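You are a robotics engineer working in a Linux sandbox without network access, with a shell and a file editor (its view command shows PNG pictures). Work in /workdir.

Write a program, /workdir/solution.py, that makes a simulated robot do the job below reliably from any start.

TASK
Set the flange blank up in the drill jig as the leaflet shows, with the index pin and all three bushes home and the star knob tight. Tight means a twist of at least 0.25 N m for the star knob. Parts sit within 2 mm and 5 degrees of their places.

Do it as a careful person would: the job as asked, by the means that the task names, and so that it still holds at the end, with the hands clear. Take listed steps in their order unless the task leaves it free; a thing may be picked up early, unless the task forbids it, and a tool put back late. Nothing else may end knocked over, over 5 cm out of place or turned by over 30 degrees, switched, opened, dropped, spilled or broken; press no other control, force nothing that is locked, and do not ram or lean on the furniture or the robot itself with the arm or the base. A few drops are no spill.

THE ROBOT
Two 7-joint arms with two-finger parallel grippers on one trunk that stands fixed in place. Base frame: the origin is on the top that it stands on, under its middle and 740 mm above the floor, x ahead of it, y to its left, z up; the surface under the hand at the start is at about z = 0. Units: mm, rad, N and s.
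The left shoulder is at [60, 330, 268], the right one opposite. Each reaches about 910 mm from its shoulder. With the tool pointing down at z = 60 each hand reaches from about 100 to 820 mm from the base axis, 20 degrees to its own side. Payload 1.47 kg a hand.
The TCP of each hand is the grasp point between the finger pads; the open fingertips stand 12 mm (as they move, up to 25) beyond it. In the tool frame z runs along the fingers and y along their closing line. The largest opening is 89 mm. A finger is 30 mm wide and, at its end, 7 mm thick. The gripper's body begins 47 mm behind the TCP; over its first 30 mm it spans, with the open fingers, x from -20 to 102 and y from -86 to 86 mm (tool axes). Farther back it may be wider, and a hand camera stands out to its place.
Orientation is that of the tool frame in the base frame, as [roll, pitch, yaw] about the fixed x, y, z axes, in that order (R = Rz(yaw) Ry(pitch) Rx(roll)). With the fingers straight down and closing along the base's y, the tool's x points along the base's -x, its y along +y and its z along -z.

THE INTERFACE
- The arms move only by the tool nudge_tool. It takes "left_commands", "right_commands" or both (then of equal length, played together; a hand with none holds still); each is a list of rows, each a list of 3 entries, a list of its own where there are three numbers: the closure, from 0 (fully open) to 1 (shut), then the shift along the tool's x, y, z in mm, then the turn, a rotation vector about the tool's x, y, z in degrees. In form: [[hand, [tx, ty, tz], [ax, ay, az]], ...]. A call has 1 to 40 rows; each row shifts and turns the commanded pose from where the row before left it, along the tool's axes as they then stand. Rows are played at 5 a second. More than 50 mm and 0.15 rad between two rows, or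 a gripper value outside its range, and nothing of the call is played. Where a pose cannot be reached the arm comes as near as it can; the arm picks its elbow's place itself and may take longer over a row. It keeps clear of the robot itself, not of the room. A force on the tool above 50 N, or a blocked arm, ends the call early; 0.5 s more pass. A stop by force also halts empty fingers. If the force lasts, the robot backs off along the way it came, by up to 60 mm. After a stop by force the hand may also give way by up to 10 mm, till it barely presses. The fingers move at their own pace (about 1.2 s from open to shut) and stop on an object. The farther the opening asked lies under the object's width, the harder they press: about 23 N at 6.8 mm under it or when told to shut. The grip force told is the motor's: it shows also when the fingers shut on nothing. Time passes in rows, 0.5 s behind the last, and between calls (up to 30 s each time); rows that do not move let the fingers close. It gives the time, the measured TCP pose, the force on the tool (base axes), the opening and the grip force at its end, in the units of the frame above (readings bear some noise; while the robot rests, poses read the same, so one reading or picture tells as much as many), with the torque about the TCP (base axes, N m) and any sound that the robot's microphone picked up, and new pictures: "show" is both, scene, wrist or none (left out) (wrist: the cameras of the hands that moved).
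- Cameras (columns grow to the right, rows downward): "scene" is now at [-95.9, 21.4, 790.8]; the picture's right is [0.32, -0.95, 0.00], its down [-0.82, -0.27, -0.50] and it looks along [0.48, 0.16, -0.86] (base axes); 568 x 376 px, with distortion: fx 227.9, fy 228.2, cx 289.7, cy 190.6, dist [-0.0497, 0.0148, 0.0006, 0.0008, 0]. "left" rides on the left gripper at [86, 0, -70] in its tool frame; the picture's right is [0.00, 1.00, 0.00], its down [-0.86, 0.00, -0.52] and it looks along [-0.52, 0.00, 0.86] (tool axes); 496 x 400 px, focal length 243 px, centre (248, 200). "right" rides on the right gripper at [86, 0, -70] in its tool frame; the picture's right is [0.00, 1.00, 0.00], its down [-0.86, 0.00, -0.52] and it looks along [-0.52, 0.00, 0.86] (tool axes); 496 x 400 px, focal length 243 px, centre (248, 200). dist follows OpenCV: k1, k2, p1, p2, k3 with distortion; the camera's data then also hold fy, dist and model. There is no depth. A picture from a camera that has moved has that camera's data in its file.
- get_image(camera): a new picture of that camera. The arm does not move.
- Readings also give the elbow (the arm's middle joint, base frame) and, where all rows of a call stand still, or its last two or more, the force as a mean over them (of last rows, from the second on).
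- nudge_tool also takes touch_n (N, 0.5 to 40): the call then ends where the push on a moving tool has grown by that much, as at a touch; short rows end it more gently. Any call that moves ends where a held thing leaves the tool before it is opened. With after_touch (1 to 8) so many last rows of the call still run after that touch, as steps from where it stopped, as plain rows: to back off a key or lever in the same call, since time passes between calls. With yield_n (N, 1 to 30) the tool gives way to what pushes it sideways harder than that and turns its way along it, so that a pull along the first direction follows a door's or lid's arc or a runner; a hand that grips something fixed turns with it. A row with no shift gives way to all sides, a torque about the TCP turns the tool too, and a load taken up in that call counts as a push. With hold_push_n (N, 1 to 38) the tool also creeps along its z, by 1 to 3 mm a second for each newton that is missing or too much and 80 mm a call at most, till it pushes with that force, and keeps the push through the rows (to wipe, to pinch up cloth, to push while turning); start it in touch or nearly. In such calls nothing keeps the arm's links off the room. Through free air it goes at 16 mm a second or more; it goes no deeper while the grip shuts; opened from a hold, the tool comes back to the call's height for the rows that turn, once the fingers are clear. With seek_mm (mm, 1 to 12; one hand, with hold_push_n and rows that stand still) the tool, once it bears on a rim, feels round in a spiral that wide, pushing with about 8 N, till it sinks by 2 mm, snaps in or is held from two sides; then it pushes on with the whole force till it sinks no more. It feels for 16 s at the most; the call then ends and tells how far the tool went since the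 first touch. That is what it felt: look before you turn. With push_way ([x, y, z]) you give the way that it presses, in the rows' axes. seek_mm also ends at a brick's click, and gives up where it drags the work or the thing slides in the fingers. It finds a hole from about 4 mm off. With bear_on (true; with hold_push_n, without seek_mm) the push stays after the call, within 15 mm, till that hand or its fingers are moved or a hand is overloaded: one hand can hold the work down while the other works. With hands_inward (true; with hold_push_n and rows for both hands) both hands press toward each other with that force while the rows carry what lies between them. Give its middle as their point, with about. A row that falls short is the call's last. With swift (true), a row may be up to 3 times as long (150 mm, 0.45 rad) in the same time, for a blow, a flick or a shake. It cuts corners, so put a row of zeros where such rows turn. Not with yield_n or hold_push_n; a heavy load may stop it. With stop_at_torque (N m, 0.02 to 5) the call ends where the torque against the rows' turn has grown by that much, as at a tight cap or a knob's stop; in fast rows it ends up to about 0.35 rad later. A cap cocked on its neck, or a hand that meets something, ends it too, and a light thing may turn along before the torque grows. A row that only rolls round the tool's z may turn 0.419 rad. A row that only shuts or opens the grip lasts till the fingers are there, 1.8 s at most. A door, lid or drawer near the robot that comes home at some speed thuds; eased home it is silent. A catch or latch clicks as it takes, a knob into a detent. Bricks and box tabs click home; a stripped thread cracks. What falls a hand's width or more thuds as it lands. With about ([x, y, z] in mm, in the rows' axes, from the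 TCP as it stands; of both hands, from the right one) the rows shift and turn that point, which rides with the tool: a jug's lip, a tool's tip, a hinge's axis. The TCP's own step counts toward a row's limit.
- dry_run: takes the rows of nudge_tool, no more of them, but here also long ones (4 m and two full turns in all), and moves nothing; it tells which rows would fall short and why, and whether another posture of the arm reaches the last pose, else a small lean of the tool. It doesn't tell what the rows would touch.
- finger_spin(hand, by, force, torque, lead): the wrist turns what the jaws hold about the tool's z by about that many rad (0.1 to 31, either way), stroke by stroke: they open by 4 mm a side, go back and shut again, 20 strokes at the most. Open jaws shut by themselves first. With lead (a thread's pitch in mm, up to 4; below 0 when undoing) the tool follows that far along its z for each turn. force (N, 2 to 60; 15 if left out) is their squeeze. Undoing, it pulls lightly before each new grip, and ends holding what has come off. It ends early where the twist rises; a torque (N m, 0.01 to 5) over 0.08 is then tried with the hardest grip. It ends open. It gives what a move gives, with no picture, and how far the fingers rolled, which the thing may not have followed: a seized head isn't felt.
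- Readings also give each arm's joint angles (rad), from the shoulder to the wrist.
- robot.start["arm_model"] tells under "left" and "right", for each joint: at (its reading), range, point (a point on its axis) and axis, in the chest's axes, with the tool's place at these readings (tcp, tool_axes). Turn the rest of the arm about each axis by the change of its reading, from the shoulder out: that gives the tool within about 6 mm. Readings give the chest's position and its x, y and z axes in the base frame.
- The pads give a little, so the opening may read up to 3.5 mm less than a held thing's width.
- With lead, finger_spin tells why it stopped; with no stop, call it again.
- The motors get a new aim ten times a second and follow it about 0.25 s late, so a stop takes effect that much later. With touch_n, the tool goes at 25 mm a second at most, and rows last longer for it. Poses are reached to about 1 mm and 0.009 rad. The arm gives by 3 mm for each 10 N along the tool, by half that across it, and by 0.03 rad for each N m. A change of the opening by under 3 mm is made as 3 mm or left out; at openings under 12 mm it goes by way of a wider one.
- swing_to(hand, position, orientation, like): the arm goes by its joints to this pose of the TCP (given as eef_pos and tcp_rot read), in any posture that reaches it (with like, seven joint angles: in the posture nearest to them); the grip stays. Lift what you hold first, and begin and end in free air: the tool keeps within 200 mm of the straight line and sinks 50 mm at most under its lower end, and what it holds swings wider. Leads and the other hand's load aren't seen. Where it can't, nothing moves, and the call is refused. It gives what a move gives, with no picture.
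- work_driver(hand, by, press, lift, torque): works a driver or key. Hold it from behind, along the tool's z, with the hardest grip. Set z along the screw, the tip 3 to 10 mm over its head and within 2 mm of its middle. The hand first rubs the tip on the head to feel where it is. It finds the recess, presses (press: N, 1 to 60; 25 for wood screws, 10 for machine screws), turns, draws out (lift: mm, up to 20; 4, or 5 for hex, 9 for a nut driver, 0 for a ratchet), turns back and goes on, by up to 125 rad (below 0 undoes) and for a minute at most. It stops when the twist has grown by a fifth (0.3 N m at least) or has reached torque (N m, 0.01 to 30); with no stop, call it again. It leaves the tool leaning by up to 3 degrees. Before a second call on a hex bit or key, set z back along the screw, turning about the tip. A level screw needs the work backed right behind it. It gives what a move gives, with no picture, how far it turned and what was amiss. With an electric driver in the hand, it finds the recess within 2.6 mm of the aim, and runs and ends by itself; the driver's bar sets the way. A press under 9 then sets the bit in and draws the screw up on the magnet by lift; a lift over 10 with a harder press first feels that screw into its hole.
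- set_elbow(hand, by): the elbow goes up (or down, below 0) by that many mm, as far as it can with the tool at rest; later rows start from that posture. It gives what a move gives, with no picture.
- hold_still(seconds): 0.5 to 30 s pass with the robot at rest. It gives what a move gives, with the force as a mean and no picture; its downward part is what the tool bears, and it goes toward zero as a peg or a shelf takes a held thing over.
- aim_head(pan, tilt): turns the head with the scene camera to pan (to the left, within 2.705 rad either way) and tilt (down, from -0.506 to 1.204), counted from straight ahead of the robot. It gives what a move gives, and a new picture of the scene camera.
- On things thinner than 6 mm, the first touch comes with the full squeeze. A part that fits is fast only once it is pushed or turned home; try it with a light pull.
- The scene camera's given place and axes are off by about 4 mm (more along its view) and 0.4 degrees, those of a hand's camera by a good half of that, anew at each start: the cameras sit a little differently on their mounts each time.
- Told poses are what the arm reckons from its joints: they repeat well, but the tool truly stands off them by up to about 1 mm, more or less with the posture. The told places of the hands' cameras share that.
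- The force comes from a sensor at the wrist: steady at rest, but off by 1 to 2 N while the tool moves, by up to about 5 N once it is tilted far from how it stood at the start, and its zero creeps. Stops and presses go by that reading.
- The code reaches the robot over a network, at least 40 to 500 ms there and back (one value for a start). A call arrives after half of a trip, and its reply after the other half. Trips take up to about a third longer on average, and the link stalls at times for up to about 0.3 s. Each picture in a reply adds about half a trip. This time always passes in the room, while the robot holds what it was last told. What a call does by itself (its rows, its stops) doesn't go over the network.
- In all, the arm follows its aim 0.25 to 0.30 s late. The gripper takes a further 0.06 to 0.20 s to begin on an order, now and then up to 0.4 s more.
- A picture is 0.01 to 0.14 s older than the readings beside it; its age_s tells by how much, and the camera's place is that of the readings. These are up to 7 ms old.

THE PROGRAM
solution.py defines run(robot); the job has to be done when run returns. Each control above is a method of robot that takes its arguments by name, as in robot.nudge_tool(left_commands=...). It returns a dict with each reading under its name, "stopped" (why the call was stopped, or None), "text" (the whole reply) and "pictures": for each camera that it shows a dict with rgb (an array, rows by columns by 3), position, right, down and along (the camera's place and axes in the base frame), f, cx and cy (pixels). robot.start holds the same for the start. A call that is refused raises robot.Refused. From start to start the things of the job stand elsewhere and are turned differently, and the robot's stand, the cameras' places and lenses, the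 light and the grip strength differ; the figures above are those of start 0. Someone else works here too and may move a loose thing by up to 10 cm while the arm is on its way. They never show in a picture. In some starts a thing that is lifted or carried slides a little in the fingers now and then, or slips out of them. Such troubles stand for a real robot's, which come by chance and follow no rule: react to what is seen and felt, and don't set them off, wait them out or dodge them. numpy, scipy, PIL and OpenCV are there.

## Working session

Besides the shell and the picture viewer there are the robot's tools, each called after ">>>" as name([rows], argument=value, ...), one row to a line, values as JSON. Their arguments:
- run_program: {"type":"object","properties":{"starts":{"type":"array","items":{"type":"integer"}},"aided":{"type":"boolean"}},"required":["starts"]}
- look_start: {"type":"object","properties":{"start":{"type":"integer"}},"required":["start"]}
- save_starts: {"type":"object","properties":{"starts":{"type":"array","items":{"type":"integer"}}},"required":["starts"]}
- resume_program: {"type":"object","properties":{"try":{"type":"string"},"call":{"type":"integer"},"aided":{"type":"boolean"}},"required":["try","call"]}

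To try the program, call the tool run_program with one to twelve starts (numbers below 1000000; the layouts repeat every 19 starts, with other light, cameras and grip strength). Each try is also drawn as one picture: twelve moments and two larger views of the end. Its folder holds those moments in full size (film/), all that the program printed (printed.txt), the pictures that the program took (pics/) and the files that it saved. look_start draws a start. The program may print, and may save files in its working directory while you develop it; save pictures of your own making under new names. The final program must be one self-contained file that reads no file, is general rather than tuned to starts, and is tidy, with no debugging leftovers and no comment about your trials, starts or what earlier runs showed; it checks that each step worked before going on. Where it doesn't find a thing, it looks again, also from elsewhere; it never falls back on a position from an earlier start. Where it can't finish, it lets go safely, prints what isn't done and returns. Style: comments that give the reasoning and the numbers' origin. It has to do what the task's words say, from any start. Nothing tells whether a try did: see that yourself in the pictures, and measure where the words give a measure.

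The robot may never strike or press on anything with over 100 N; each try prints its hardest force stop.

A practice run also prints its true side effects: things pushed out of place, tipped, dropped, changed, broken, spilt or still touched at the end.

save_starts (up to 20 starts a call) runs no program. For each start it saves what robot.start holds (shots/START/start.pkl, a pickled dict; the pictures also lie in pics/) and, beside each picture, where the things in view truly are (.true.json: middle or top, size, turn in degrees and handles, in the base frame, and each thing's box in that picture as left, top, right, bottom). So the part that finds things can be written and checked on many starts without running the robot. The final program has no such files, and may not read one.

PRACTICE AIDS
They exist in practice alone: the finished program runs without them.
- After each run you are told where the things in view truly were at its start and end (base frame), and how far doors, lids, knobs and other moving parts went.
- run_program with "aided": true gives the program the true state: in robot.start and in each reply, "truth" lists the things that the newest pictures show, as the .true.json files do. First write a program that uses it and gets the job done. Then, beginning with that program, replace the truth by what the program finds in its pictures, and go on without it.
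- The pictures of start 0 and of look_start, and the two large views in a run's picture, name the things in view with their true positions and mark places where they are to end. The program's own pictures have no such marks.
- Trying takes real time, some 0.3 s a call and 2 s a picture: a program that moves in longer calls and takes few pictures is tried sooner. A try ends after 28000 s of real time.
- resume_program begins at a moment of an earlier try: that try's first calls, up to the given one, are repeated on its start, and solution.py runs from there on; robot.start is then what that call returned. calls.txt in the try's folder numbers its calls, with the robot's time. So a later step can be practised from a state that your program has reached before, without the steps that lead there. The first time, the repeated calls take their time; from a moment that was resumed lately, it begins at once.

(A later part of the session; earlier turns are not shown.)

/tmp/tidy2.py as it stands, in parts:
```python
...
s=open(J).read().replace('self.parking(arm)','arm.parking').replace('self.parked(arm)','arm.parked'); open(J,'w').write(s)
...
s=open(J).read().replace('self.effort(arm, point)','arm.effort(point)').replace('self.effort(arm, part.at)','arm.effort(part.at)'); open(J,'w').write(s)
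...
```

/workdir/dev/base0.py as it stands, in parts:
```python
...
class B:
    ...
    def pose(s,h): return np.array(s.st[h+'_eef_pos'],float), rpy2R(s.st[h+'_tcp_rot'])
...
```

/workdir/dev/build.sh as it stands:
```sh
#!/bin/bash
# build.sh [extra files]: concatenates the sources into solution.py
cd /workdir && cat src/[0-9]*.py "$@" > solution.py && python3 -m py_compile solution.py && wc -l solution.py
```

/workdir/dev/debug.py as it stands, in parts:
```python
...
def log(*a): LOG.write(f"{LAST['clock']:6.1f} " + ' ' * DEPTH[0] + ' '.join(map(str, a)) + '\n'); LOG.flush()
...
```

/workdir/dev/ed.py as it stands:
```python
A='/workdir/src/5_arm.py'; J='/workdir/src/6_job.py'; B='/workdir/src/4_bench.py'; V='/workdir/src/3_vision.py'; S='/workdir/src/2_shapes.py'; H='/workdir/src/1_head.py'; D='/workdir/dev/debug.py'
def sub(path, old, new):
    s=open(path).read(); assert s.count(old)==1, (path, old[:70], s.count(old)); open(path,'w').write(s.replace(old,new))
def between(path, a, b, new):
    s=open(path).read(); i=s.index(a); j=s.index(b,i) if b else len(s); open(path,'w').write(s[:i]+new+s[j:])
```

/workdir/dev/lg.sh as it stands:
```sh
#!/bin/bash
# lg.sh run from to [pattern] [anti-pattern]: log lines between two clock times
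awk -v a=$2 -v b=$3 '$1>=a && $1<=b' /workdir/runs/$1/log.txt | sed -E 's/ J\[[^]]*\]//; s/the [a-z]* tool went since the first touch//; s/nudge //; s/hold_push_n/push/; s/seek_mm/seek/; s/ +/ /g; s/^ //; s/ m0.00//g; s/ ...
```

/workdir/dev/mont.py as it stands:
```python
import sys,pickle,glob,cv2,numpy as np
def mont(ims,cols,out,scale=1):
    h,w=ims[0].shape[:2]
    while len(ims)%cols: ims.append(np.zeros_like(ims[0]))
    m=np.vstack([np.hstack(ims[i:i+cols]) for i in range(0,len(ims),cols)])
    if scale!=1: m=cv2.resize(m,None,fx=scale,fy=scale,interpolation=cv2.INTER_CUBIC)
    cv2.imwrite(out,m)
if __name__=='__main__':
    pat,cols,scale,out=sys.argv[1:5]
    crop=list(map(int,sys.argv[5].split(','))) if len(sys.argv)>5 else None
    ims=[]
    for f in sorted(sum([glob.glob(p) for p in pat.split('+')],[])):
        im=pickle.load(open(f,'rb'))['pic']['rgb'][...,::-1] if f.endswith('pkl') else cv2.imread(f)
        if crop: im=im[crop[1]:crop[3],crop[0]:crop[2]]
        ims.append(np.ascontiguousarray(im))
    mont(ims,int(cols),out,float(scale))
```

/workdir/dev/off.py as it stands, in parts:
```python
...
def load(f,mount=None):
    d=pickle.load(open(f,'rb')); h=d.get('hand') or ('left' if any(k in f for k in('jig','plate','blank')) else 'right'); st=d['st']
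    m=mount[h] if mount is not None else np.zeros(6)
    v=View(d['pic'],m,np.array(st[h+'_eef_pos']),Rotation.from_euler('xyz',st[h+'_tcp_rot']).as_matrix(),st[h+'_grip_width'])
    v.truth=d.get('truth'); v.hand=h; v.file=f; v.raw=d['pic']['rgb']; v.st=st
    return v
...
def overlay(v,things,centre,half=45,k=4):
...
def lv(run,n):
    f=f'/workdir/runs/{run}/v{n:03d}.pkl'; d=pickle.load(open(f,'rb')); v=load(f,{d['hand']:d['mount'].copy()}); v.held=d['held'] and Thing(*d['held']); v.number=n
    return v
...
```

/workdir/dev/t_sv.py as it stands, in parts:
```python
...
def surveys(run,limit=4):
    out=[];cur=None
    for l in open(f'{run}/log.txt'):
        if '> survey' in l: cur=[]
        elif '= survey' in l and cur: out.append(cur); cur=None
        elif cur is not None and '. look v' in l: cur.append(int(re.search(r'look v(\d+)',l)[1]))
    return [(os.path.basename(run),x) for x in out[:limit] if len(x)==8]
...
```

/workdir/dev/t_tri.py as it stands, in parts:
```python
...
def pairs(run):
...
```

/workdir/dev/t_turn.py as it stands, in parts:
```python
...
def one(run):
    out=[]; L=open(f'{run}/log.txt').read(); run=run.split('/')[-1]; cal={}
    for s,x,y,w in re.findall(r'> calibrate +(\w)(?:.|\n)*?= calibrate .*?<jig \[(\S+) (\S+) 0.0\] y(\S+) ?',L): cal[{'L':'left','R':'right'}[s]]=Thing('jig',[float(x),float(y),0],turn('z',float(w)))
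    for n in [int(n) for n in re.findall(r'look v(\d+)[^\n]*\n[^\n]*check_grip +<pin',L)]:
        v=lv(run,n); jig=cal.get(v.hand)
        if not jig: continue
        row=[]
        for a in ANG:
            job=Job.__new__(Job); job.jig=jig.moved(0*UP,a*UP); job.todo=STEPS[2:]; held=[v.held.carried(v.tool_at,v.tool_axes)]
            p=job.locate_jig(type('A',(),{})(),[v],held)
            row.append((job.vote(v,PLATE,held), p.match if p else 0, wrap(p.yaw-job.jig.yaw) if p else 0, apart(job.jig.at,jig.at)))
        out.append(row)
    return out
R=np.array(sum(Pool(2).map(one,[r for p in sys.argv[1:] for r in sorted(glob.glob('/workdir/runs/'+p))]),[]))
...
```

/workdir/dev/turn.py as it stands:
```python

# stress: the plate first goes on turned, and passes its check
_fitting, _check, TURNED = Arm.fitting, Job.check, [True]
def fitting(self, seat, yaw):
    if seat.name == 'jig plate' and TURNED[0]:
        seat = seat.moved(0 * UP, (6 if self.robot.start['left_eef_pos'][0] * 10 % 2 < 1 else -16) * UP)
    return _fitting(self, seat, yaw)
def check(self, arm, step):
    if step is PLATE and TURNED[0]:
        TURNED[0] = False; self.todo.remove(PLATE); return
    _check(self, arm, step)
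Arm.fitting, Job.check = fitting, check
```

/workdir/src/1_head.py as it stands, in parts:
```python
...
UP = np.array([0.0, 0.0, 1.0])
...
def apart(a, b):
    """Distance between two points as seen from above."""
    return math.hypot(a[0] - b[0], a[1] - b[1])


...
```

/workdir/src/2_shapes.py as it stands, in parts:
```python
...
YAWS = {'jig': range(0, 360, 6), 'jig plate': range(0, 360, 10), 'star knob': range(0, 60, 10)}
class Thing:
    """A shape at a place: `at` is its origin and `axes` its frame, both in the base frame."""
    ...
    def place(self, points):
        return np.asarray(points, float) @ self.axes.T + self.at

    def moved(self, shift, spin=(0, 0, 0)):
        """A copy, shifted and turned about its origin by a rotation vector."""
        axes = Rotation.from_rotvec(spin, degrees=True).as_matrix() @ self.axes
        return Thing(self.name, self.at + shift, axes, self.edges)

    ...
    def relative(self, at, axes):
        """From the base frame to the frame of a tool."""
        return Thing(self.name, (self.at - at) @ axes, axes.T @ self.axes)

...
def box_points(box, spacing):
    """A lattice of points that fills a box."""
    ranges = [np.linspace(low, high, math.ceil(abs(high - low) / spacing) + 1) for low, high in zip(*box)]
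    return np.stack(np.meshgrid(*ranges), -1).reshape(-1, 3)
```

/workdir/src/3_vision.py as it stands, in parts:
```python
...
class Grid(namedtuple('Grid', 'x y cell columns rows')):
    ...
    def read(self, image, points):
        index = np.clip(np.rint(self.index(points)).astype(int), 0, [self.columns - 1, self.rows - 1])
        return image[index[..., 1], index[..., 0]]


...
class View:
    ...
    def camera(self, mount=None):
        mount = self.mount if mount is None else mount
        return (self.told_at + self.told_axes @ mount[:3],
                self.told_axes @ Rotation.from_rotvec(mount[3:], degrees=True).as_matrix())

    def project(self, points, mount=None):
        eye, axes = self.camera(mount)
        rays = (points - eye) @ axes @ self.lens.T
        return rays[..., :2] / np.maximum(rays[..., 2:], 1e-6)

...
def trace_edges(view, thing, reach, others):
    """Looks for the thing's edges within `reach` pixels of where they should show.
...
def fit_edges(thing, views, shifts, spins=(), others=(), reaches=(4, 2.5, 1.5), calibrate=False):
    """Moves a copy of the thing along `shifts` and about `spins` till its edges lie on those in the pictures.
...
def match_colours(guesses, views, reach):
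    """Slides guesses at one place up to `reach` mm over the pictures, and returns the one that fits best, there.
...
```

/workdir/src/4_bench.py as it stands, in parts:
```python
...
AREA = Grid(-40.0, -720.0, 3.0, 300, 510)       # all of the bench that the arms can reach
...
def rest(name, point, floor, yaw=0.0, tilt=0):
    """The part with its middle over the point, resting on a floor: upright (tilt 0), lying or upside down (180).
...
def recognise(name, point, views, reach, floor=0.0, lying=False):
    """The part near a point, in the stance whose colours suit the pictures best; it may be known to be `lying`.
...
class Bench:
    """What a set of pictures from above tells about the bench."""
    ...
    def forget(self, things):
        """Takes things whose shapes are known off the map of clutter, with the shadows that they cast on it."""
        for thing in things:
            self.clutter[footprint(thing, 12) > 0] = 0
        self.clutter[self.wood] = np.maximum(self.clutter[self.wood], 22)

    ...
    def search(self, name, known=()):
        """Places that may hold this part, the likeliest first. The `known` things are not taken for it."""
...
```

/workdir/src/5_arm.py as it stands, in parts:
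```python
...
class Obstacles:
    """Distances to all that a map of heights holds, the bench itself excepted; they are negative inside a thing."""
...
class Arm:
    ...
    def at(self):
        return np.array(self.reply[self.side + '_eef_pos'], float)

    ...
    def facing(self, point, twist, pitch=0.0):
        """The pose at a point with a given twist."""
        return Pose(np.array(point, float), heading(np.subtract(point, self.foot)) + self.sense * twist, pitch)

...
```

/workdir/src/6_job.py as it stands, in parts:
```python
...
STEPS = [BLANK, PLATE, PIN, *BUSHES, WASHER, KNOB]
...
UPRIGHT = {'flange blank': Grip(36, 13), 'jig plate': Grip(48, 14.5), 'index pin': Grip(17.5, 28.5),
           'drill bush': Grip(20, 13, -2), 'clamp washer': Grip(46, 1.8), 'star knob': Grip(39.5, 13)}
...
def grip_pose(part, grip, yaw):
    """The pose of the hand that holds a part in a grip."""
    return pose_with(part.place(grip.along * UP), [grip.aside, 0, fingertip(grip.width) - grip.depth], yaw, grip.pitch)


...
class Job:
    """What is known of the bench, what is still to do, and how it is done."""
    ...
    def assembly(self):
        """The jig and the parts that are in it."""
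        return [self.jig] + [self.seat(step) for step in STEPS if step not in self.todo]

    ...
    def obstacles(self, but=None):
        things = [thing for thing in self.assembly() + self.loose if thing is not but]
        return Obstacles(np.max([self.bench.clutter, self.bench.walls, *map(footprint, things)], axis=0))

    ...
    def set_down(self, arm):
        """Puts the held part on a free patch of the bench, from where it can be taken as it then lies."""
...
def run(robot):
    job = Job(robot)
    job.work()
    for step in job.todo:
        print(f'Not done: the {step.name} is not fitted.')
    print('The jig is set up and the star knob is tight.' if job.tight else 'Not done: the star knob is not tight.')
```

```bash
cd /workdir && grep '= survey' runs/033_start10/log.txt | cut -c1-420; N=30 W=170 dev/lg.sh 033_start10 150 250 '.' 'nudge|\. [LR] [0-9]|^[0-9.]+ \. look'; cat dev/t_sd.py 2>/dev/null | head -5; ls dev
```

```text
  39.5    = survey  (<jig [288.6 101.5 0.0] y-90.0 t0.0 m0.61>)<blank [129.3 96.0 0.0] y0.0 t0.0 m0.97> <plate [235.9 393.1 0.0] y120.0 t0.0 m0.91> <pin [284.8 -162.0 0.0] y0.0 t0.0 m0.66> <bush [291.6 -60.0 0.0] y0.0 t0.0 m0.73> <bush [378.6 56.3 0.0] y0.0 t0.0 m0.73> <bush [266.0 -205.6 0.0] y0.0 t0.0 m0.72> <washer [367.2 234.8 0.0] y0.0 t0.0 m0.63> <knob [89.8 -204.0 0.0] y30.0 t0.0 m0.88> cpu2.7
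155.2 = check_grip <plate [-1.9 1.2 38.1] y-61.1 t179.9> tcp [289.7 101.4 150.4] TRUE [292 86 126] y-84.0 t0 
165.5 > fetch index pin
169.6 = plan (R W(w17.5 p0 rNone) P([284.8 -162.0 53.5] y-15 p0) 39.50) 
174.3 = sight <pin [284.8 -162.0 0.0] m0.70> TRUE [285 -162 22] y60.0 t0 
177.0 = sight <pin [284.9 -162.4 0.0] m1.00> TRUE [285 -162 22] y60.0 t0 
177.0 > pick R <pin [284.9 -162.4 0.0] m1.00> W(w17.5 p0 rNone)
181.8 = fetch R 
181.8 > insert R pin
186.7 = check_grip <pin [0.2 -1.2 53.3] y165.2 t179.8> tcp [290.7 25.8 150.3] TRUE [290 26 119] y75.0 t1 
186.7 fit (v29) <plate [289.4 99.4 36.0] y-84.3 m0.91> moved [0.6 -0.2 -0.0]
186.7 = vote -1 <plate [289.4 99.4 36.2] y-84.4 m0.92>off[-0.0 -0.0 0.2]TRUE [291 84 49] y-84.0 t0 
186.7 !! insert the jig plate is not home
186.7 > set_down R
196.0 > fetch jig plate
196.0 > examine jig plate [289.4 99.4 0.0]
215.3 askew (v30 v31 v32 v33) <plate [288.5 100.7 33.3] y-84.0 t2.0 m0.93> mid [288.5 101.2 46.3] lean96 floor31 TRUE [291 84 49] y-84.0 t0
215.3 = examine <plate [288.5 100.7 33.3] y-84.0 t2.0 m0.93> cpu2.0
215.3 = plan (R W(w48 p0 rNone) P([288.5 101.2 70.7] y120 p0) 70) 
220.0 > pick R <plate [288.5 100.7 33.3] y-84.0 t2.0 m0.93> W(w48 p0 rNone)
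227.4 > set_down R
227.4 !! set_down there is no room to put the jig plate down
229.1 > set_down R
229.1 !! set_down there is no room to put the jig plate down
229.1 > set_down R
229.1 !! set_down there is no room to put the jig plate down
229.1 > set_down R
229.1 !! set_down there is no room to put the jig plate down
229.1 > set_down R
229.1 !! set_down there is no room to put the jig plate down
229.1 > set_down R
M1.pkl
M13.pkl
arm0.py
base0.py
build.sh
debug.py
dl.sh
drop.py
drop2.py
e1.py
ed.py
ends.py
g1.py
g2.py
g3.py
geo.py
lay.py
lg.sh
mont.py
off.py
probe.py
solution_debug_029.py
src_bak1
src_bak2
src_bak3
src_bak4
start13_left.pkl
start13_right.pkl
start1_left.pkl
start1_right.pkl
t1.py
t_a.py
t_ask.py
t_aud.py
t_cal.py
t_close.py
t_dist.py
t_edge.py
t_hand.py
t_ins.py
t_kn.py
t_kn2.py
t_kn3.py
t_kn4.py
t_ly.py
t_ly2.py
t_ly3.py
t_plate.py
t_slide.py
t_survey.py
t_sv.py
t_tri.py
t_turn.py
t_vote.py
t_yaw.py
t_yaw2.py
t_yaw3.py
tri.py
turn.py
x1.py
x2.py
```

```bash
cd /workdir && cat > dev/t_sd.py <<'E'
exec(open('/workdir/dev/t_sv.py').read().split("def one(")[0])
class FakeRobot:
    def __init__(s, st): s.start=st
ST=pickle.load(open(sorted(glob.glob('/workdir/shots/*/start.pkl'))[0],'rb'))
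def make(run):
    _,ns=surveys('/workdir/runs/'+run)[0]; vs=[lv(run,n) for n in ns]
    job=Job(FakeRobot(ST)); job.bench=b=Bench(vs,[a.foot for a in job.arms]); job.walls=Obstacles(b.walls); job.jig=b.search('jig')[0]
    wanted=[s.name for s in STEPS]
    for name in dict.fromkeys(wanted): job.loose+=[p for p in b.search(name,job.assembly()+job.loose) if p.match>.15][:wanted.count(name)]
    b.forget(job.assembly()+job.loose); return job
def one(run):
    job=make(run); out=[run[-3:]]; parts=list(job.loose)
    for i,name in enumerate(['flange blank','jig plate']):
        job.loose=parts[i+1:]; job.todo=STEPS[i:]
        for arm in job.arms:
            p=Thing(name,job.jig.at+36*UP,job.jig.axes); pose=grip_pose(p,UPRIGHT[name],arm.facing(p.at,90).yaw)
            arm.held=p.relative(pose.at,pose.axes); arm.release=0; arm.aim=pose
            arm.reply={arm.side+'_eef_pos':pose.at,arm.side+'_grip_width':UPRIGHT[name].width}
            got=[]
            job.can_reach=lambda a,q:(got.append(q.at),False)[1]
            t=time.process_time()
            try: job.set_down(arm)
            except Setback: pass
            ob=job.obstacles(); n=len({(round(g[0]/15),round(g[1]/15)) for g in got})
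            out.append(f"{name.split()[-1]}{arm.side[0]} {n:3d}"+(f" room{AREA.read(ob.gaps,got[0])[0]:4.0f} d{apart(got[0],pose.at):4.0f}" if got else '               ')+f' {time.process_time()-t:.0f}s')
    return ' | '.join(out)
if __name__=='__main__':
    runs=[f'031_start{n}' for n in range(200,212)]+[f'032_start{n}' for n in range(212,219)]
    print(*Pool(2).map(one,runs),sep='\n')
E
python3 dev/t_sd.py
```

```text
200 | blankl  35 room  96 d 221 0s | blankr  17 room  96 d 221 0s | platel  28 room 154 d 301 0s | plater   3 room 120 d 501 0s
201 | blankl  27 room  93 d 243 0s | blankr  32 room  93 d 243 0s | platel  30 room 155 d 241 0s | plater   5 room 120 d 519 0s
202 | blankl  65 room  91 d 188 0s | blankr  33 room  92 d 185 0s | platel  59 room 119 d 230 0s | plater   9 room 130 d 219 0s
203 | blankl  55 room  94 d 202 0s | blankr  33 room  86 d 187 0s | platel  57 room 140 d 229 0s | plater   4 room 140 d 243 0s
204 | blankl  38 room  95 d 189 0s | blankr  30 room  84 d 187 0s | platel  53 room 119 d 231 0s | plater   9 room 121 d 220 0s
205 | blankl  44 room  84 d 231 0s | blankr  39 room  92 d 186 0s | platel  49 room 143 d 231 0s | plater   7 room 119 d 219 0s
206 | blankl  53 room  94 d 198 0s | blankr  23 room  91 d 184 0s | platel  61 room 143 d 231 0s | plater   5 room 127 d 241 0s
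207 | blankl  25 room 103 d 324 0s | blankr  26 room 117 d 192 0s | platel  23 room 118 d 213 0s | plater   8 room 123 d 235 0s
208 | blankl  24 room  89 d 179 0s | blankr  32 room 106 d 182 0s | platel  38 room 132 d 219 0s | plater   4 room 118 d 461 0s
209 | blankl  29 room  84 d 240 0s | blankr  42 room  84 d 173 0s | platel  35 room 123 d 209 0s | plater  16 room 143 d 229 0s
210 | blankl  35 room  83 d 207 0s | blankr  21 room  95 d 191 0s | platel  37 room 135 d 221 0s | plater   3 room 125 d 501 0s
211 | blankl  62 room  88 d 178 0s | blankr  32 room  88 d 178 0s | platel  46 room 126 d 213 0s | plater  19 room 126 d 213 0s
212 | blankl  43 room 117 d 192 0s | blankr  44 room  95 d 189 0s | platel  54 room 143 d 232 0s | plater   9 room 132 d 222 0s
213 | blankl  22 room  86 d 171 0s | blankr  17 room  89 d 419 0s | platel  25 room 123 d 211 0s | plater   3 room 126 d 512 0s
214 | blankl  24 room  84 d 189 0s | blankr  17 room  86 d 313 0s | platel  31 room 155 d 242 0s | plater   0                0s
215 | blankl  57 room  96 d 191 0s | blankr  25 room  96 d 191 0s | platel  41 room 126 d 215 0s | plater  12 room 126 d 215 0s
216 | blankl  40 room 101 d 178 0s | blankr  33 room 101 d 178 0s | platel  36 room 140 d 230 0s | plater   3 room 119 d 213 0s
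217 | blankl  24 room  83 d 193 0s | blankr  24 room  87 d 208 0s | platel  22 room 155 d 241 0s | plater   1 room 134 d 447 0s
218 | blankl  15 room  86 d 173 0s | blankr  16 room  84 d 265 0s | platel  27 room 123 d 212 0s | plater   3 room 124 d 510 0s
```

```bash
cd /workdir && python3 - <<'E'
exec(open('/workdir/dev/ed.py').read())
between(J, "        # Patches with room for the fingers all round", "            for twist in sorted(range(45, 316, 45)", """        # Patches where the arm can turn the hand freely: first those with room for the fingers all round the part,
        # then those in which it may fit at some yaw, as the plate does in two thirds of its length.
        rooms = [(AREA.read(obstacles.gaps, spot)[0], spot) for spot in box_points([[160, -480, 0], [600, 560, 0]], 40)
                 if 260 < apart(spot, arm.foot) < 600]
        rooms.sort(key=lambda room: (room[0] < held.size + 30, apart(room[1], arm.at)))
        for spot in [spot for room, spot in rooms if room > 2 / 3 * held.size + 12]:
""")
E
python3 dev/t_sd.py
```

```text
200 | blankl  49 room  96 d 221 0s | blankr  34 room  96 d 221 0s | platel  52 room 154 d 301 0s | plater  27 room 120 d 501 0s
201 | blankl  43 room  93 d 243 0s | blankr  46 room  93 d 243 0s | platel  58 room 155 d 241 0s | plater  36 room 120 d 519 0s
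202 | blankl  82 room  91 d 188 0s | blankr  53 room  92 d 185 0s | platel  91 room 119 d 230 0s | plater  46 room 130 d 219 0s
203 | blankl  73 room  94 d 202 0s | blankr  51 room  86 d 187 0s | platel  90 room 140 d 229 0s | plater  42 room 140 d 243 0s
204 | blankl  63 room  95 d 189 0s | blankr  47 room  84 d 187 0s | platel  87 room 119 d 231 0s | plater  39 room 121 d 220 0s
205 | blankl  61 room  84 d 231 0s | blankr  58 room  92 d 186 0s | platel  72 room 143 d 231 0s | plater  49 room 119 d 219 0s
206 | blankl  70 room  94 d 198 0s | blankr  41 room  91 d 184 0s | platel  83 room 143 d 231 0s | plater  29 room 127 d 241 0s
207 | blankl  40 room 103 d 324 0s | blankr  43 room 117 d 192 0s | platel  49 room 118 d 213 0s | plater  33 room 123 d 235 0s
208 | blankl  41 room  89 d 179 0s | blankr  49 room 106 d 182 0s | platel  64 room 132 d 219 0s | plater  42 room 118 d 461 0s
209 | blankl  47 room  84 d 240 0s | blankr  55 room  84 d 173 0s | platel  63 room 123 d 209 0s | plater  50 room 143 d 229 0s
210 | blankl  49 room  83 d 207 0s | blankr  33 room  95 d 191 0s | platel  57 room 135 d 221 0s | plater  30 room 125 d 501 0s
211 | blankl  88 room  88 d 178 0s | blankr  41 room  88 d 178 0s | platel  96 room 126 d 213 0s | plater  44 room 126 d 213 0s
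212 | blankl  68 room 117 d 192 0s | blankr  63 room  95 d 189 0s | platel  88 room 143 d 232 0s | plater  53 room 132 d 222 0s
213 | blankl  35 room  86 d 171 0s | blankr  26 room  89 d 419 0s | platel  46 room 123 d 211 0s | plater  23 room 126 d 512 0s
214 | blankl  40 room  84 d 189 0s | blankr  33 room  86 d 313 0s | platel  59 room 155 d 242 0s | plater  28 room  74 d 217 0s
215 | blankl  80 room  96 d 191 0s | blankr  43 room  96 d 191 0s | platel  85 room 126 d 215 0s | plater  40 room 126 d 215 0s
216 | blankl  55 room 101 d 178 0s | blankr  50 room 101 d 178 0s | platel  60 room 140 d 230 0s | plater  41 room 119 d 213 0s
217 | blankl  39 room  83 d 193 0s | blankr  43 room  87 d 208 0s | platel  49 room 155 d 241 0s | plater  36 room 134 d 447 0s
218 | blankl  32 room  86 d 173 0s | blankr  31 room  84 d 265 0s | platel  51 room 123 d 212 0s | plater  22 room 124 d 510 0s
```

```bash
cd /workdir && python3 - <<'E'
exec(open('/workdir/dev/ed.py').read())
between(J, "        # Patches where the arm can turn the hand freely", "            for twist in sorted(range(45, 316, 45)", """        # Patches where the arm can turn the hand freely. Room for the fingers all round the part is worth a way of
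        # 200 mm. The plate's disc takes up two thirds of its size, so less may do if its tail points the right way.
        rooms = [(AREA.read(obstacles.gaps, spot)[0], spot) for spot in box_points([[160, -480, 0], [600, 560, 0]], 40)
                 if 260 < apart(spot, arm.foot) < 600]
        rooms.sort(key=lambda room: apart(room[1], arm.at) + 200 * (room[0] < held.size + 30))
        for spot in [spot for room, spot in rooms if room > 2 / 3 * held.size + 12]:
""")
E
dev/build.sh dev/debug.py dev/turn.py; cat dev/drop2.py
```

```text
1682 solution.py

_insert = Job.insert; DROPPED = set(); RNG = []
def insert(self, arm, step):
    if not RNG: RNG.append(np.random.default_rng(int(abs(self.robot.start['left_eef_pos'][0]) * 10)))
    if step not in DROPPED:
        DROPPED.add(step); rng = RNG[0]
        spot = self.jig.place([rng.uniform(-60, 85), rng.uniform(-55, 55), CARRY])
        self.travel(arm, arm.facing(spot, arm.twist(arm.aim)))
        arm.held = None; arm.grip(85); arm.play(arm.still(5)); arm.look(); log('#### DROPPED', step.name, f1((spot - self.jig.at) @ self.jig.axes, 0), truth_near(step.name, spot))
        arm.go(arm.aim.shifted(arm.aim.axes[:, 0] * 100 * (apart(arm.at, self.seat(step).at) < 22) * 0.45))
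        raise Slipped('dropped on purpose')
    return _insert(self, arm, step)
Job.insert = insert
```

>>> run_program(starts=[10,5,9,4], aided=true)

```text
start 10: the program ran to its end; ended at 642 s after 268 calls; force stops 0; side effects: none; picture: runs/034_start10/film.png
truly, at the start (base frame, mm): flange blank middle [131.0, 95.0, 15.0], turned -140.0 degrees; jig plate middle [229.0, 407.0, 13.0], turned 120.0 degrees; drill bush middle [379.0, 57.0, 12.0], turned -128.0 degrees; clamp washer middle [368.0, 234.0, 5.0], turned 152.0 degrees; flange jig leaflet middle [581.0, 41.0, 133.0], turned -89.0 degrees; bush block middle [360.0, -170.0, 11.0], turned -90.0 degrees; chip brush middle [588.0, 575.0, 6.0], turned -72.0 degrees
truly, at the end (base frame, mm): jig plate middle [290.0, 83.0, 49.0], turned -90.0 degrees; drill bush middle [256.0, 80.0, 48.0], turned 83.0 degrees; drill bush middle [324.0, 80.0, 48.0], turned -141.0 degrees; drill bush middle [290.0, 139.0, 48.0], turned 73.0 degrees; index pin middle [290.0, 26.0, 44.0], turned -1.0 degrees; clamp washer middle [291.0, 100.0, 66.0], turned 123.0 degrees; chip brush middle [588.0, 575.0, 6.0], turned -72.0 degrees
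Setback: the jig plate is not home.
The jig is set up and the star knob is tight.
clock 642.2

start 5: the program ran to its end; ended at 648 s after 263 calls; force stops 0; side effects: none; picture: runs/034_start5/film.png
truly, at the start (base frame, mm): flange blank middle [192.0, 288.0, 15.0], turned -46.0 degrees; jig plate middle [465.0, 530.0, 13.0], turned 118.0 degrees; drill bush middle [308.0, -43.0, 12.0], turned 53.0 degrees; drill bush middle [257.0, 2.0, 12.0], turned 23.0 degrees; index pin middle [210.0, 12.0, 22.0], turned 90.0 degrees; clamp washer middle [305.0, 65.0, 5.0], turned -24.0 degrees; star knob middle [319.0, -210.0, 14.0], turned 12.0 degrees; bush block middle [410.0, -70.0, 11.0], turned -90.0 degrees; flange jig leaflet middle [593.0, 130.0, 133.0], turned -98.0 degrees
truly, at the end (base frame, mm): jig plate middle [340.0, 183.0, 49.0], turned -90.0 degrees; drill bush middle [340.0, 239.0, 48.0], turned 53.0 degrees; drill bush middle [306.0, 180.0, 48.0], turned 24.0 degrees; drill bush middle [373.0, 180.0, 48.0], turned -53.0 degrees; index pin middle [340.0, 126.0, 44.0], turned 104.0 degrees; clamp washer middle [340.0, 200.0, 66.0], turned 6.0 degrees
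Setback: the jig plate is not home.
The jig is set up and the star knob is tight.
clock 647.3

start 9: the program ran to its end; ended at 589 s after 267 calls; force stops 0; side effects: none; picture: runs/034_start9/film.png
truly, at the start (base frame, mm): flange blank middle [118.0, 189.0, 15.0], turned 175.0 degrees; jig plate middle [378.0, 471.0, 13.0], turned -43.0 degrees; drill bush middle [271.0, 21.0, 12.0], turned 178.0 degrees; drill bush middle [111.0, 97.0, 12.0], turned 20.0 degrees; drill bush middle [525.0, -173.0, 12.0], turned 110.0 degrees; index pin middle [296.0, -189.0, 22.0], turned 157.0 degrees; clamp washer middle [395.0, 67.0, 5.0], turned 50.0 degrees; star knob middle [253.0, -37.0, 14.0], turned 142.0 degrees; flange jig leaflet middle [569.0, 126.0, 133.0], turned -90.0 degrees; bush block middle [360.0, -120.0, 11.0], turned -90.0 degrees
truly, at the end (base frame, mm): jig plate middle [290.0, 134.0, 49.0], turned -90.0 degrees; drill bush middle [324.0, 131.0, 48.0], turned -122.0 degrees; drill bush middle [256.0, 131.0, 48.0], turned -86.0 degrees; drill bush middle [290.0, 189.0, 48.0], turned 35.0 degrees; index pin middle [290.0, 76.0, 44.0], turned -138.0 degrees; clamp washer middle [291.0, 150.0, 66.0], turned 146.0 degrees; star knob middle [290.0, 150.0, 85.0], turned -22.0 degrees; chip brush middle [588.0, 625.0, 6.0], turned -72.0 degrees
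Setback: the jig plate is not home.
The jig is set up and the star knob is tight.
clock 589.2

start 4: the program ran to its end; ended at 1097 s after 494 calls; force stops 0; side effects: none; picture: runs/034_start4/film.png
truly, at the start (base frame, mm): flange blank middle [228.0, 294.0, 15.0], turned -88.0 degrees; jig plate middle [292.0, 522.0, 13.0], turned -155.0 degrees; drill bush middle [131.0, 110.0, 12.0], turned -163.0 degrees; drill bush middle [432.0, 152.0, 12.0], turned 168.0 degrees; drill bush middle [429.0, -233.0, 12.0], turned 74.0 degrees; index pin middle [171.0, -103.0, 22.0], turned 2.0 degrees; clamp washer middle [417.0, 44.0, 5.0], turned -12.0 degrees; star knob middle [112.0, -18.0, 14.0], turned -62.0 degrees; bush block middle [360.0, -120.0, 11.0], turned -90.0 degrees; flange jig leaflet middle [576.0, 130.0, 133.0], turned -89.0 degrees; sealed tin middle [600.0, -380.0, 35.0], turned -102.0 degrees
truly, at the end (base frame, mm): jig plate middle [290.0, 134.0, 49.0], turned -90.0 degrees; drill bush middle [256.0, 130.0, 48.0], turned 25.0 degrees; drill bush middle [324.0, 131.0, 48.0], turned -36.0 degrees; drill bush middle [290.0, 189.0, 48.0], turned -165.0 degrees; index pin middle [290.0, 76.0, 44.0], turned 32.0 degrees; clamp washer middle [291.0, 150.0, 67.0], turned -11.0 degrees; star knob middle [290.0, 150.0, 85.0], turned 90.0 degrees; chip brush middle [588.0, 625.0, 6.0], turned -72.0 degrees
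Setback: the jig plate is not home.
Setback: the drill bush slipped out of the fingers.
Setback: the star knob does not stand as it did.
Setback: the star knob was not found.
Setback: the star knob does not stand as it did.
Setback: the star knob was not found.
Setback: the star knob does not stand as it did.
Setback: the star knob was not found.
Setback: the star knob does not stand as it did.
Setback: the star knob was not found.
Setback: the star knob does not stand as it did.
Setback: the star knob was not found.
Setback: the star knob does not stand as it did.
Setback: the star knob was not found.
The jig is set up and the star knob is tight.
clock 1097.2
```

```bash
cd /workdir && N=70 W=190 dev/lg.sh 034_start4 480 950 'plan|sight|!!|askew|examine|= survey|look' 'P\(\[(2|4)[0-9][0-9]\.[0-9] [-0-9.]+ (29|30|31)[0-9]' | head -60
```

```text
482.5 . look v67 R P([254.2 129.1 116.8] y30 p0)
485.7 . look v68 R P([261.8 136.9 149.5] y24 p-0)
492.2 = plan (L W(w46 p0 rNone) P([416.0 45.0 24.9] y0 p0) 68) 
497.2 . look v69 L P([416.4 45.0 149.9] y0 p0)
497.2 = sight <washer [414.4 45.0 0.0] m0.78> TRUE [417 44 5] y-12.0 t0 
499.8 . look v70 L P([413.8 45.1 51.3] y-0 p-0)
499.8 = sight <washer [414.9 45.1 0.0] m0.83> TRUE [417 44 5] y-12.0 t0 
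507.8 . look v71 L P([287.8 151.4 149.4] y-0 p0)
517.0 . look v72 L P([287.6 151.6 128.2] y0 p-0)
518.8 = plan (L W(w39.5 p20 r20) P([120.3 -17.2 35.5] y-180 p20) 61.50) 
526.0 . look v73 L P([121.0 -17.4 150.9] y-180 p20)
526.0 = sight <knob [109.7 -17.2 0.0] m0.93> TRUE [112 -18 14] y-62.0 t0 
528.5 . look v74 L P([117.8 -17.7 69.4] y180 p20)
528.5 !! sight the star knob does not stand as it did
530.3 > examine star knob [109.7 -17.2 14.0]
535.4 !! fetch the star knob was not found
538.6 . look v75 L P([321.9 440.2 301.2] y40 p-25)
543.0 . look v76 L P([520.3 451.8 315.4] y35 p-10)
546.2 . look v77 L P([532.2 131.8 316.4] y2 p-10)
549.2 . look v78 L P([333.2 123.9 300.7] y-9 p-25)
556.5 . look v79 R P([322.4 -430.1 300.3] y-38 p-25)
560.9 . look v80 R P([521.2 -439.1 316.1] y-34 p-10)
565.6 . look v81 R P([531.6 -132.8 316.5] y-2 p-10)
569.2 . look v82 R P([332.3 -122.6 300.8] y9 p-25)
569.2 = survey (<jig [288.0 151.1 0.0] y-89.9>)<knob [111.3 -17.2 0.0] m0.86> cpu1.1
569.2 = plan (R W(w39.5 p20 r20) P([119.5 -17.2 35.5] y-180 p20) 61.50) 
580.0 . look v83 R P([118.7 -18.0 151.1] y-180 p20)
580.0 = sight <knob [112.2 -18.0 0.0] m0.91> TRUE [112 -18 14] y-62.0 t0 
582.5 . look v84 R P([120.2 -17.8 69.9] y180 p20)
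582.5 !! sight the star knob does not stand as it did
584.3 > examine star knob [112.2 -18.0 14.0]
595.4 . look v85 L P([132.7 -38.7 152.1] y138 p-0)
595.4 !! fetch the star knob was not found
607.4 . look v88 L P([516.8 211.4 317.0] y9 p-10)
610.2 . look v89 L P([318.8 200.5 299.5] y0 p-25)
620.0 . look v90 R P([314.0 -350.3 301.5] y-25 p-25)
622.8 . look v91 R P([511.0 -361.3 316.5] y-25 p-10)
626.0 . look v92 R P([516.1 -52.5 316.8] y6 p-10)
628.8 . look v93 R P([315.9 -44.4 300.6] y19 p-25)
628.8 = survey (<jig [288.0 151.1 0.0] y-89.9>)<knob [111.3 -17.2 0.0] m0.86> cpu1.3
628.8 = plan (R W(w39.5 p20 r20) P([119.5 -17.2 35.5] y-180 p20) 61.50) 
637.3 . look v94 R P([119.7 -17.5 150.1] y-180 p20)
637.3 = sight <knob [112.2 -18.0 0.0] m0.91> TRUE [112 -18 14] y-62.0 t0 
639.9 . look v95 R P([120.5 -17.8 69.1] y-180 p20)
639.9 !! sight the star knob does not stand as it did
641.6 > examine star knob [112.2 -18.0 14.0]
657.3 . look v96 L P([136.3 -37.6 150.8] y139 p-0)
657.3 !! fetch the star knob was not found
662.2 . look v97 L P([192.0 278.8 225.3] y94 p-13)
664.2 . look v98 L P([192.0 278.8 225.3] y94 p-13)
691.6 = survey (<jig [288.0 151.1 0.0] y-89.9>)<knob [112.2 -17.2 0.0] m0.85> cpu1.1
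691.6 = plan (R W(w39.5 p20 r20) P([120.3 -17.2 35.5] y-180 p20) 61.50) 
700.5 . look v105 R P([120.8 -16.8 150.7] y-180 p20)
700.5 = sight <knob [112.2 -18.8 0.0] m0.90> TRUE [112 -18 14] y-62.0 t0 
703.1 . look v106 R P([120.7 -19.1 70.4] y180 p20)
703.1 !! sight the star knob does not stand as it did
704.9 > examine star knob [112.2 -18.8 14.0]
717.6 . look v107 L P([138.9 -40.1 147.8] y139 p-0)
717.6 !! fetch the star knob was not found
723.8 . look v108 L P([320.0 441.1 301.3] y40 p-25)
```

```bash
cd /workdir && cat > /tmp/t.py <<'E'
exec(open('/workdir/dev/off.py').read())
run='034_start4'; tiles=[]
for a,b in ((73,74),(83,84),(94,95),(105,106)):
    vs=[lv(run,a),lv(run,b)]
    part=recognise('star knob',np.array([112,-18,14.]),vs[:1],40,0)
    name,head=part.name,part.shape.body
    guess = match_colours([rest(name, part.middle, part.floor, yaw) for yaw in YAWS.get(name, [0])], vs[:1], 12)
    ray = vs[0].camera()[0] - guess.place(head.top * UP)
    fits = [fit_edges(guess.moved(ray * (z - guess.at[2]) / ray[2]), vs, np.eye(3), guess.spins) for z in (0,10,20,-14)]
    print(a,b,[(f.at.round(1).tolist(),round(f.yaw),round(f.match,2)) for f in fits], [round(fit_edges(fits[0],[v],np.eye(3)[:2],guess.spins).match,2) for v in vs])
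    tiles.append(np.vstack([cv2.resize(overlay(vs[0],[(fits[0],'edges')],[112,-18,20],40,4),(320,320)),overlay(vs[1],[(fits[0],'edges')],[112,-18,20],80,2)]))
cv2.imwrite('/tmp/a.png',np.hstack(tiles))
E
python3 /tmp/t.py; N=14 W=150 dev/lg.sh 034_start4 860 1000 'plan|sight|!!|askew|pick'; grep -h 'sight <knob \[11' runs/*start{4,23,42,61,118,213}/log.txt | cut -c1-100 | tail -12
```

```text
73 74 [([108.6, -17.2, -1.0], -2, np.float64(0.37)), ([108.6, -17.2, -1.0], -2, np.float64(0.39)), ([116.0, -16.8, 6.9], -2, np.float64(0.23)), ([108.6, -17.2, -1.0], -1, np.float64(0.37))] [np.float64(0.89), np.float64(0.51)]
83 84 [([110.6, -18.6, -1.2], -2, np.float64(0.33)), ([111.8, -18.3, 1.5], -2, np.float64(0.35)), ([119.8, -18.1, 9.1], -2, np.float64(0.23)), ([110.1, -18.5, -2.1], -2, np.float64(0.09))] [np.float64(0.88), np.float64(0.39)]
94 95 [([110.6, -18.6, -1.0], -1, np.float64(0.37)), ([111.7, -18.5, 1.2], -2, np.float64(0.37)), ([119.1, -17.9, 8.2], -2, np.float64(0.25)), ([109.9, -18.6, -2.3], -2, np.float64(0.05))] [np.float64(0.82), np.float64(0.39)]
105 106 [([110.7, -18.5, -0.9], -1, np.float64(0.38)), ([110.7, -18.5, -0.9], -1, np.float64(0.38)), ([124.9, -17.5, 15.0], -2, np.float64(0.05)), ([109.5, -18.9, -3.2], -2, np.float64(0.05))] [np.float64(0.82), np.float64(0.45)]
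871.6 = plan (R W(w39.5 p20 r20) P([120.3 -17.2 35.5] y-180 p20) 61.50) 
880.6 = sight <knob [112.2 -18.0 0.0] m0.91> TRUE [112 -18 14] y-62.0 t0 
883.1 = sight <knob [111.3 -18.2 0.0] y-0.5 m0.27> TRUE [112 -18 14] y-62.0 t0 
883.1 > pick R <knob [111.3 -18.2 0.0] y-0.5 m0.27> W(w39.5 p20 r20)
895.0 = plan (R W(w39.5 p0 rNone) P([160.0 -0.0 36.9] y163 p0) 61.50) 
897.5 = sight <knob [160.8 -0.8 0.0] y40.0 m0.84> TRUE [161 -1 14] y-77.0 t0 
900.0 = sight <knob [160.4 -0.4 0.0] y42.5 m0.55> TRUE [161 -1 14] y-77.0 t0 
900.0 > pick R <knob [160.4 -0.4 0.0] y42.5 m0.55> W(w39.5 p0 rNone)
 637.3    = sight <knob [112.2 -18.0 0.0] y0.0 t0.0 m0.91> TRUE [112 -18 14] y-62.0 t0 
 700.5    = sight <knob [112.2 -18.8 0.0] y0.0 t0.0 m0.90> TRUE [112 -18 14] y-62.0 t0 
 758.8    = sight <knob [112.2 -18.0 0.0] y0.0 t0.0 m0.90> TRUE [112 -18 14] y-62.0 t0 
 818.9    = sight <knob [112.2 -18.0 0.0] y0.0 t0.0 m0.92> TRUE [112 -18 14] y-62.0 t0 
 880.6    = sight <knob [112.2 -18.0 0.0] y0.0 t0.0 m0.91> TRUE [112 -18 14] y-62.0 t0 
 883.1    = sight <knob [111.3 -18.2 0.0] y-0.5 t0.0 m0.27> TRUE [112 -18 14] y-62.0 t0 
 391.5    = sight <knob [112.1 -17.6 0.0] y0.0 t0.0 m0.79> TRUE [112 -18 14] y-62.0 t0 
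 393.9    = sight <knob [112.1 -17.6 0.0] y0.0 t0.0 m0.85> TRUE [112 -18 14] y-62.0 t0 
 335.7    = sight <knob [111.3 -18.0 0.0] y0.0 t0.0 m0.91> TRUE [112 -18 14] y-62.0 t0 
 338.1    = sight <knob [111.2 -17.8 0.0] y-2.6 t0.0 m0.36> TRUE [112 -18 14] y-62.0 t0 
 335.1    = sight <knob [114.3 -18.3 0.0] y0.0 t0.0 m0.92>  
 337.4    = sight <knob [113.6 -18.4 0.0] y-1.2 t0.0 m0.44>  grep: runs/*start23/log.txt: No such file or directory
grep: runs/*start61/log.txt: No such file or directory
```

View /tmp/a.png

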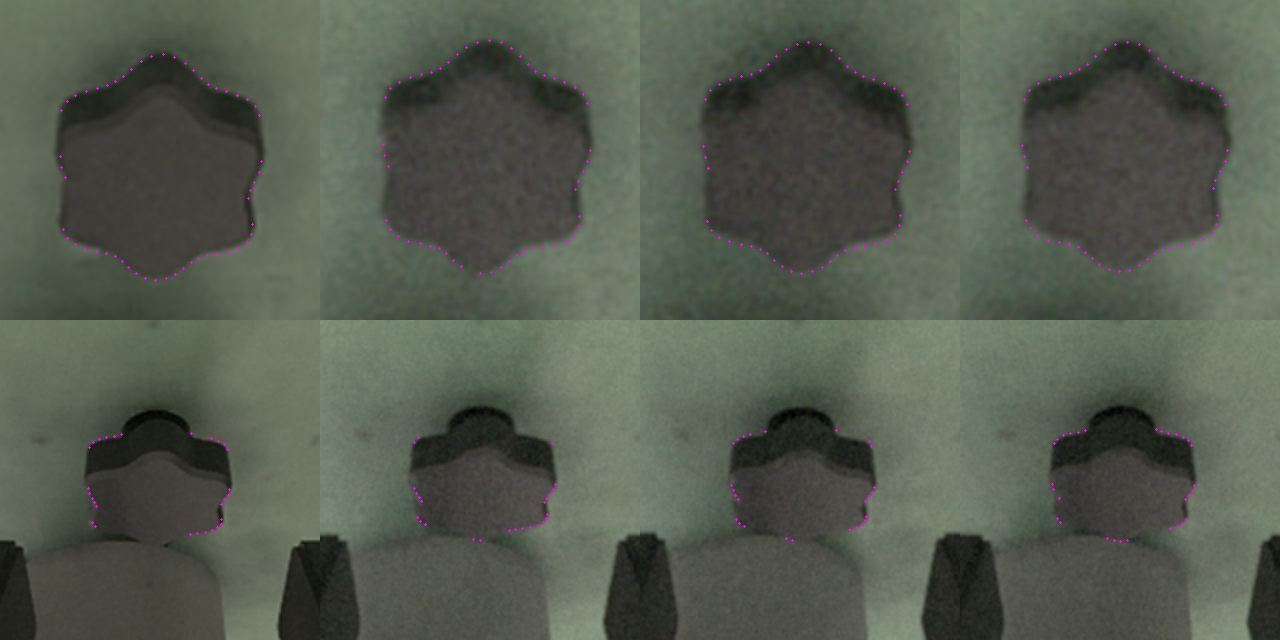

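```bash
cd /workdir && cat > dev/t_pair.py <<'E'
exec(open('/workdir/dev/off.py').read())
import re
from multiprocessing import Pool
cv2.setNumThreads(1)
FULL={s.name.split()[-1]:s.name for s in STEPS}
def one(run):
    out=[]; L=open(f'{run}/log.txt').read(); run=run.split('/')[-1]
    for a,nm,x,y,z,yaw,t,b in re.findall(r'look v(\d+)[^\n]*\n[^\n]*= sight <(\w+) \[(\S+) (\S+) (\S+)\] y(\S+) t(\S+) [^\n]*\n[^\n]*nudge[^\n]*\n[^\n]*look v(\d+)',L):
        if float(t)>45 and float(t)<135 and nm!='knob': continue
        vs=[lv(run,int(a)),lv(run,int(b))]; name=FULL[nm]
        if not vs[1].truth: continue
        part=recognise(name,np.array([float(x),float(y),10.]),vs[:1],25,0 if float(t)>45 else float(z)); head=part.shape.body
        guess = match_colours([rest(name, part.middle, part.floor, yaw) for yaw in YAWS.get(name, [0])], vs[:1], 12)
        ray = vs[0].camera()[0] - guess.place(head.top * UP)
        heights = {round(z) for z in (part.floor, part.floor + 10, part.floor + 20, 0, -head.foot)}
        fits = [fit_edges(guess.moved(ray * (z - guess.at[2]) / ray[2]), vs, np.eye(3), guess.spins) for z in heights]
        best=max(fits,key=lambda f:f.match); sh=[]
        for v in vs:
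            loc,px,n,k=trace_edges(v,best,1.5,()); sh.append((np.abs(((v.project(best.place(loc))-px)*n).sum(1))<.8).sum()/max(k,12))
        T=[q for q in vs[1].truth if q['name']==name]
        tr=min(T,key=lambda q:apart(q['centre'],best.at)) if T else None
        ok=bool(tr) and apart(tr['centre'],best.at)<(22 if nm=='plate' else 5) and (tr['tilt']<8 or tr['tilt']>172)
        col=match_colours([best.moved(0*UP)],vs[1:],2).match
        out.append((nm,ok,best.match,*sh,best.at[2],col,tr['tilt'] if tr else -1,run,int(a)))
    return out
R=sum(Pool(2).map(one,[r for p in sys.argv[1:] for r in sorted(glob.glob('/workdir/runs/'+p))]),[])
pickle.dump(R,open('/tmp/pairs.pkl','wb'))
for nm in FULL:
    x=[r for r in R if r[0]==nm and r[1]]; print(nm,'right',len(x),np.percentile([r[2] for r in x],[0,2,10,50]),'low',[(round(float(r[2]),2),round(float(r[3]),2),round(r[5]),round(r[6],1),r[8][1:].replace('_start',':'),r[9]) for r in x if r[2]<.45][:14])
    x=[r for r in R if r[0]==nm and not r[1]]; print(nm,'wrong',len(x),[(round(float(r[2]),2),round(float(r[3]),2),round(r[5]),round(r[6],1),r[7]) for r in sorted(x,key=lambda r:-r[2])][:16])
E
time python3 dev/t_pair.py '02[2-9]*' '03[34]*'
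```

```text
blank right 101 [0.35 0.61 0.83 0.98] low [(0.35, 0.5, 6, np.float64(0.8), '28:49', 28)]
blank wrong 7 [(0.4, 0.45, 6, np.float64(0.9), 11), (0.34, 0.34, 8, np.float64(0.9), 14), (0.05, 0.12, 16, np.float64(-0.7), 0), (0.05, 0.11, 18, np.float64(-0.4), 0), (0.05, 0.14, 18, np.float64(-0.5), 0), (0.04, 0.15, 20, np.float64(-0.7), 0), (0.04, 0.12, 16, np.float64(-0.9), 0)]
plate right 76 [0.64 0.64 0.7  0.8 ] low []
plate wrong 5 [(0.36, 0.45, 7, np.float64(0.9), 10), (0.23, 0.31, 8, np.float64(0.8), 19), (0.16, 0.2, 17, np.float64(0.5), 15), (0.02, 0.93, 0, np.float64(-0.2), 0), (0.02, 0.88, 0, np.float64(-0.1), 0)]
pin right 66 [0.69 0.82 0.96 1.  ] low []
pin wrong 1 [(0.27, 0.35, -42, np.float64(0.7), 0)]
bush right 217 [0.57 0.7  0.82 0.93] low []
bush wrong 9 [(0.17, 0.4, 6, np.float32(-0.7), 75), (0.13, 0.37, 19, np.float32(-0.6), 0), (0.1, 0.4, 17, np.float32(-0.6), 90), (0.0, 1.0, -4, np.float32(-0.6), 90), (0.0, 1.0, -6, np.float32(-0.6), 90), (0.0, 1.0, 0, np.float32(-0.6), 0), (0.0, 1.0, -4, np.float32(-0.6), 90), (0.0, 1.0, -5, np.float32(-0.6), 0), (0.0, 1.0, -2, np.float32(-0.7), 90)]
washer right 65 [0.58 0.64 0.75 0.93] low []
washer wrong 0 []
knob right 80 [0.33 0.33 0.46 0.69] low [(0.45, 0.8, -1, np.float64(0.9), '27:101', 63), (0.39, 0.84, -1, np.float64(0.9), '34:4', 73), (0.33, 0.91, -1, np.float64(0.9), '34:4', 83), (0.37, 0.79, -1, np.float64(0.9), '34:4', 94), (0.38, 0.72, -1, np.float64(0.9), '34:4', 105), (0.33, 0.82, -1, np.float64(0.9), '34:4', 116), (0.33, 0.89, -1, np.float64(0.9), '34:4', 127), (0.44, 0.88, -1, np.float64(0.9), '34:4', 138)]
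knob wrong 4 [(0.27, 0.31, -5, np.float64(0.4), 90), (0.27, 0.28, 5, np.float64(0.3), 90), (0.23, 0.26, -9, np.float64(0.5), 90), (0.2, 0.18, -4, np.float64(0.4), 90)]
real	1m7.640s
user	1m55.916s
sys	0m8.067s
```

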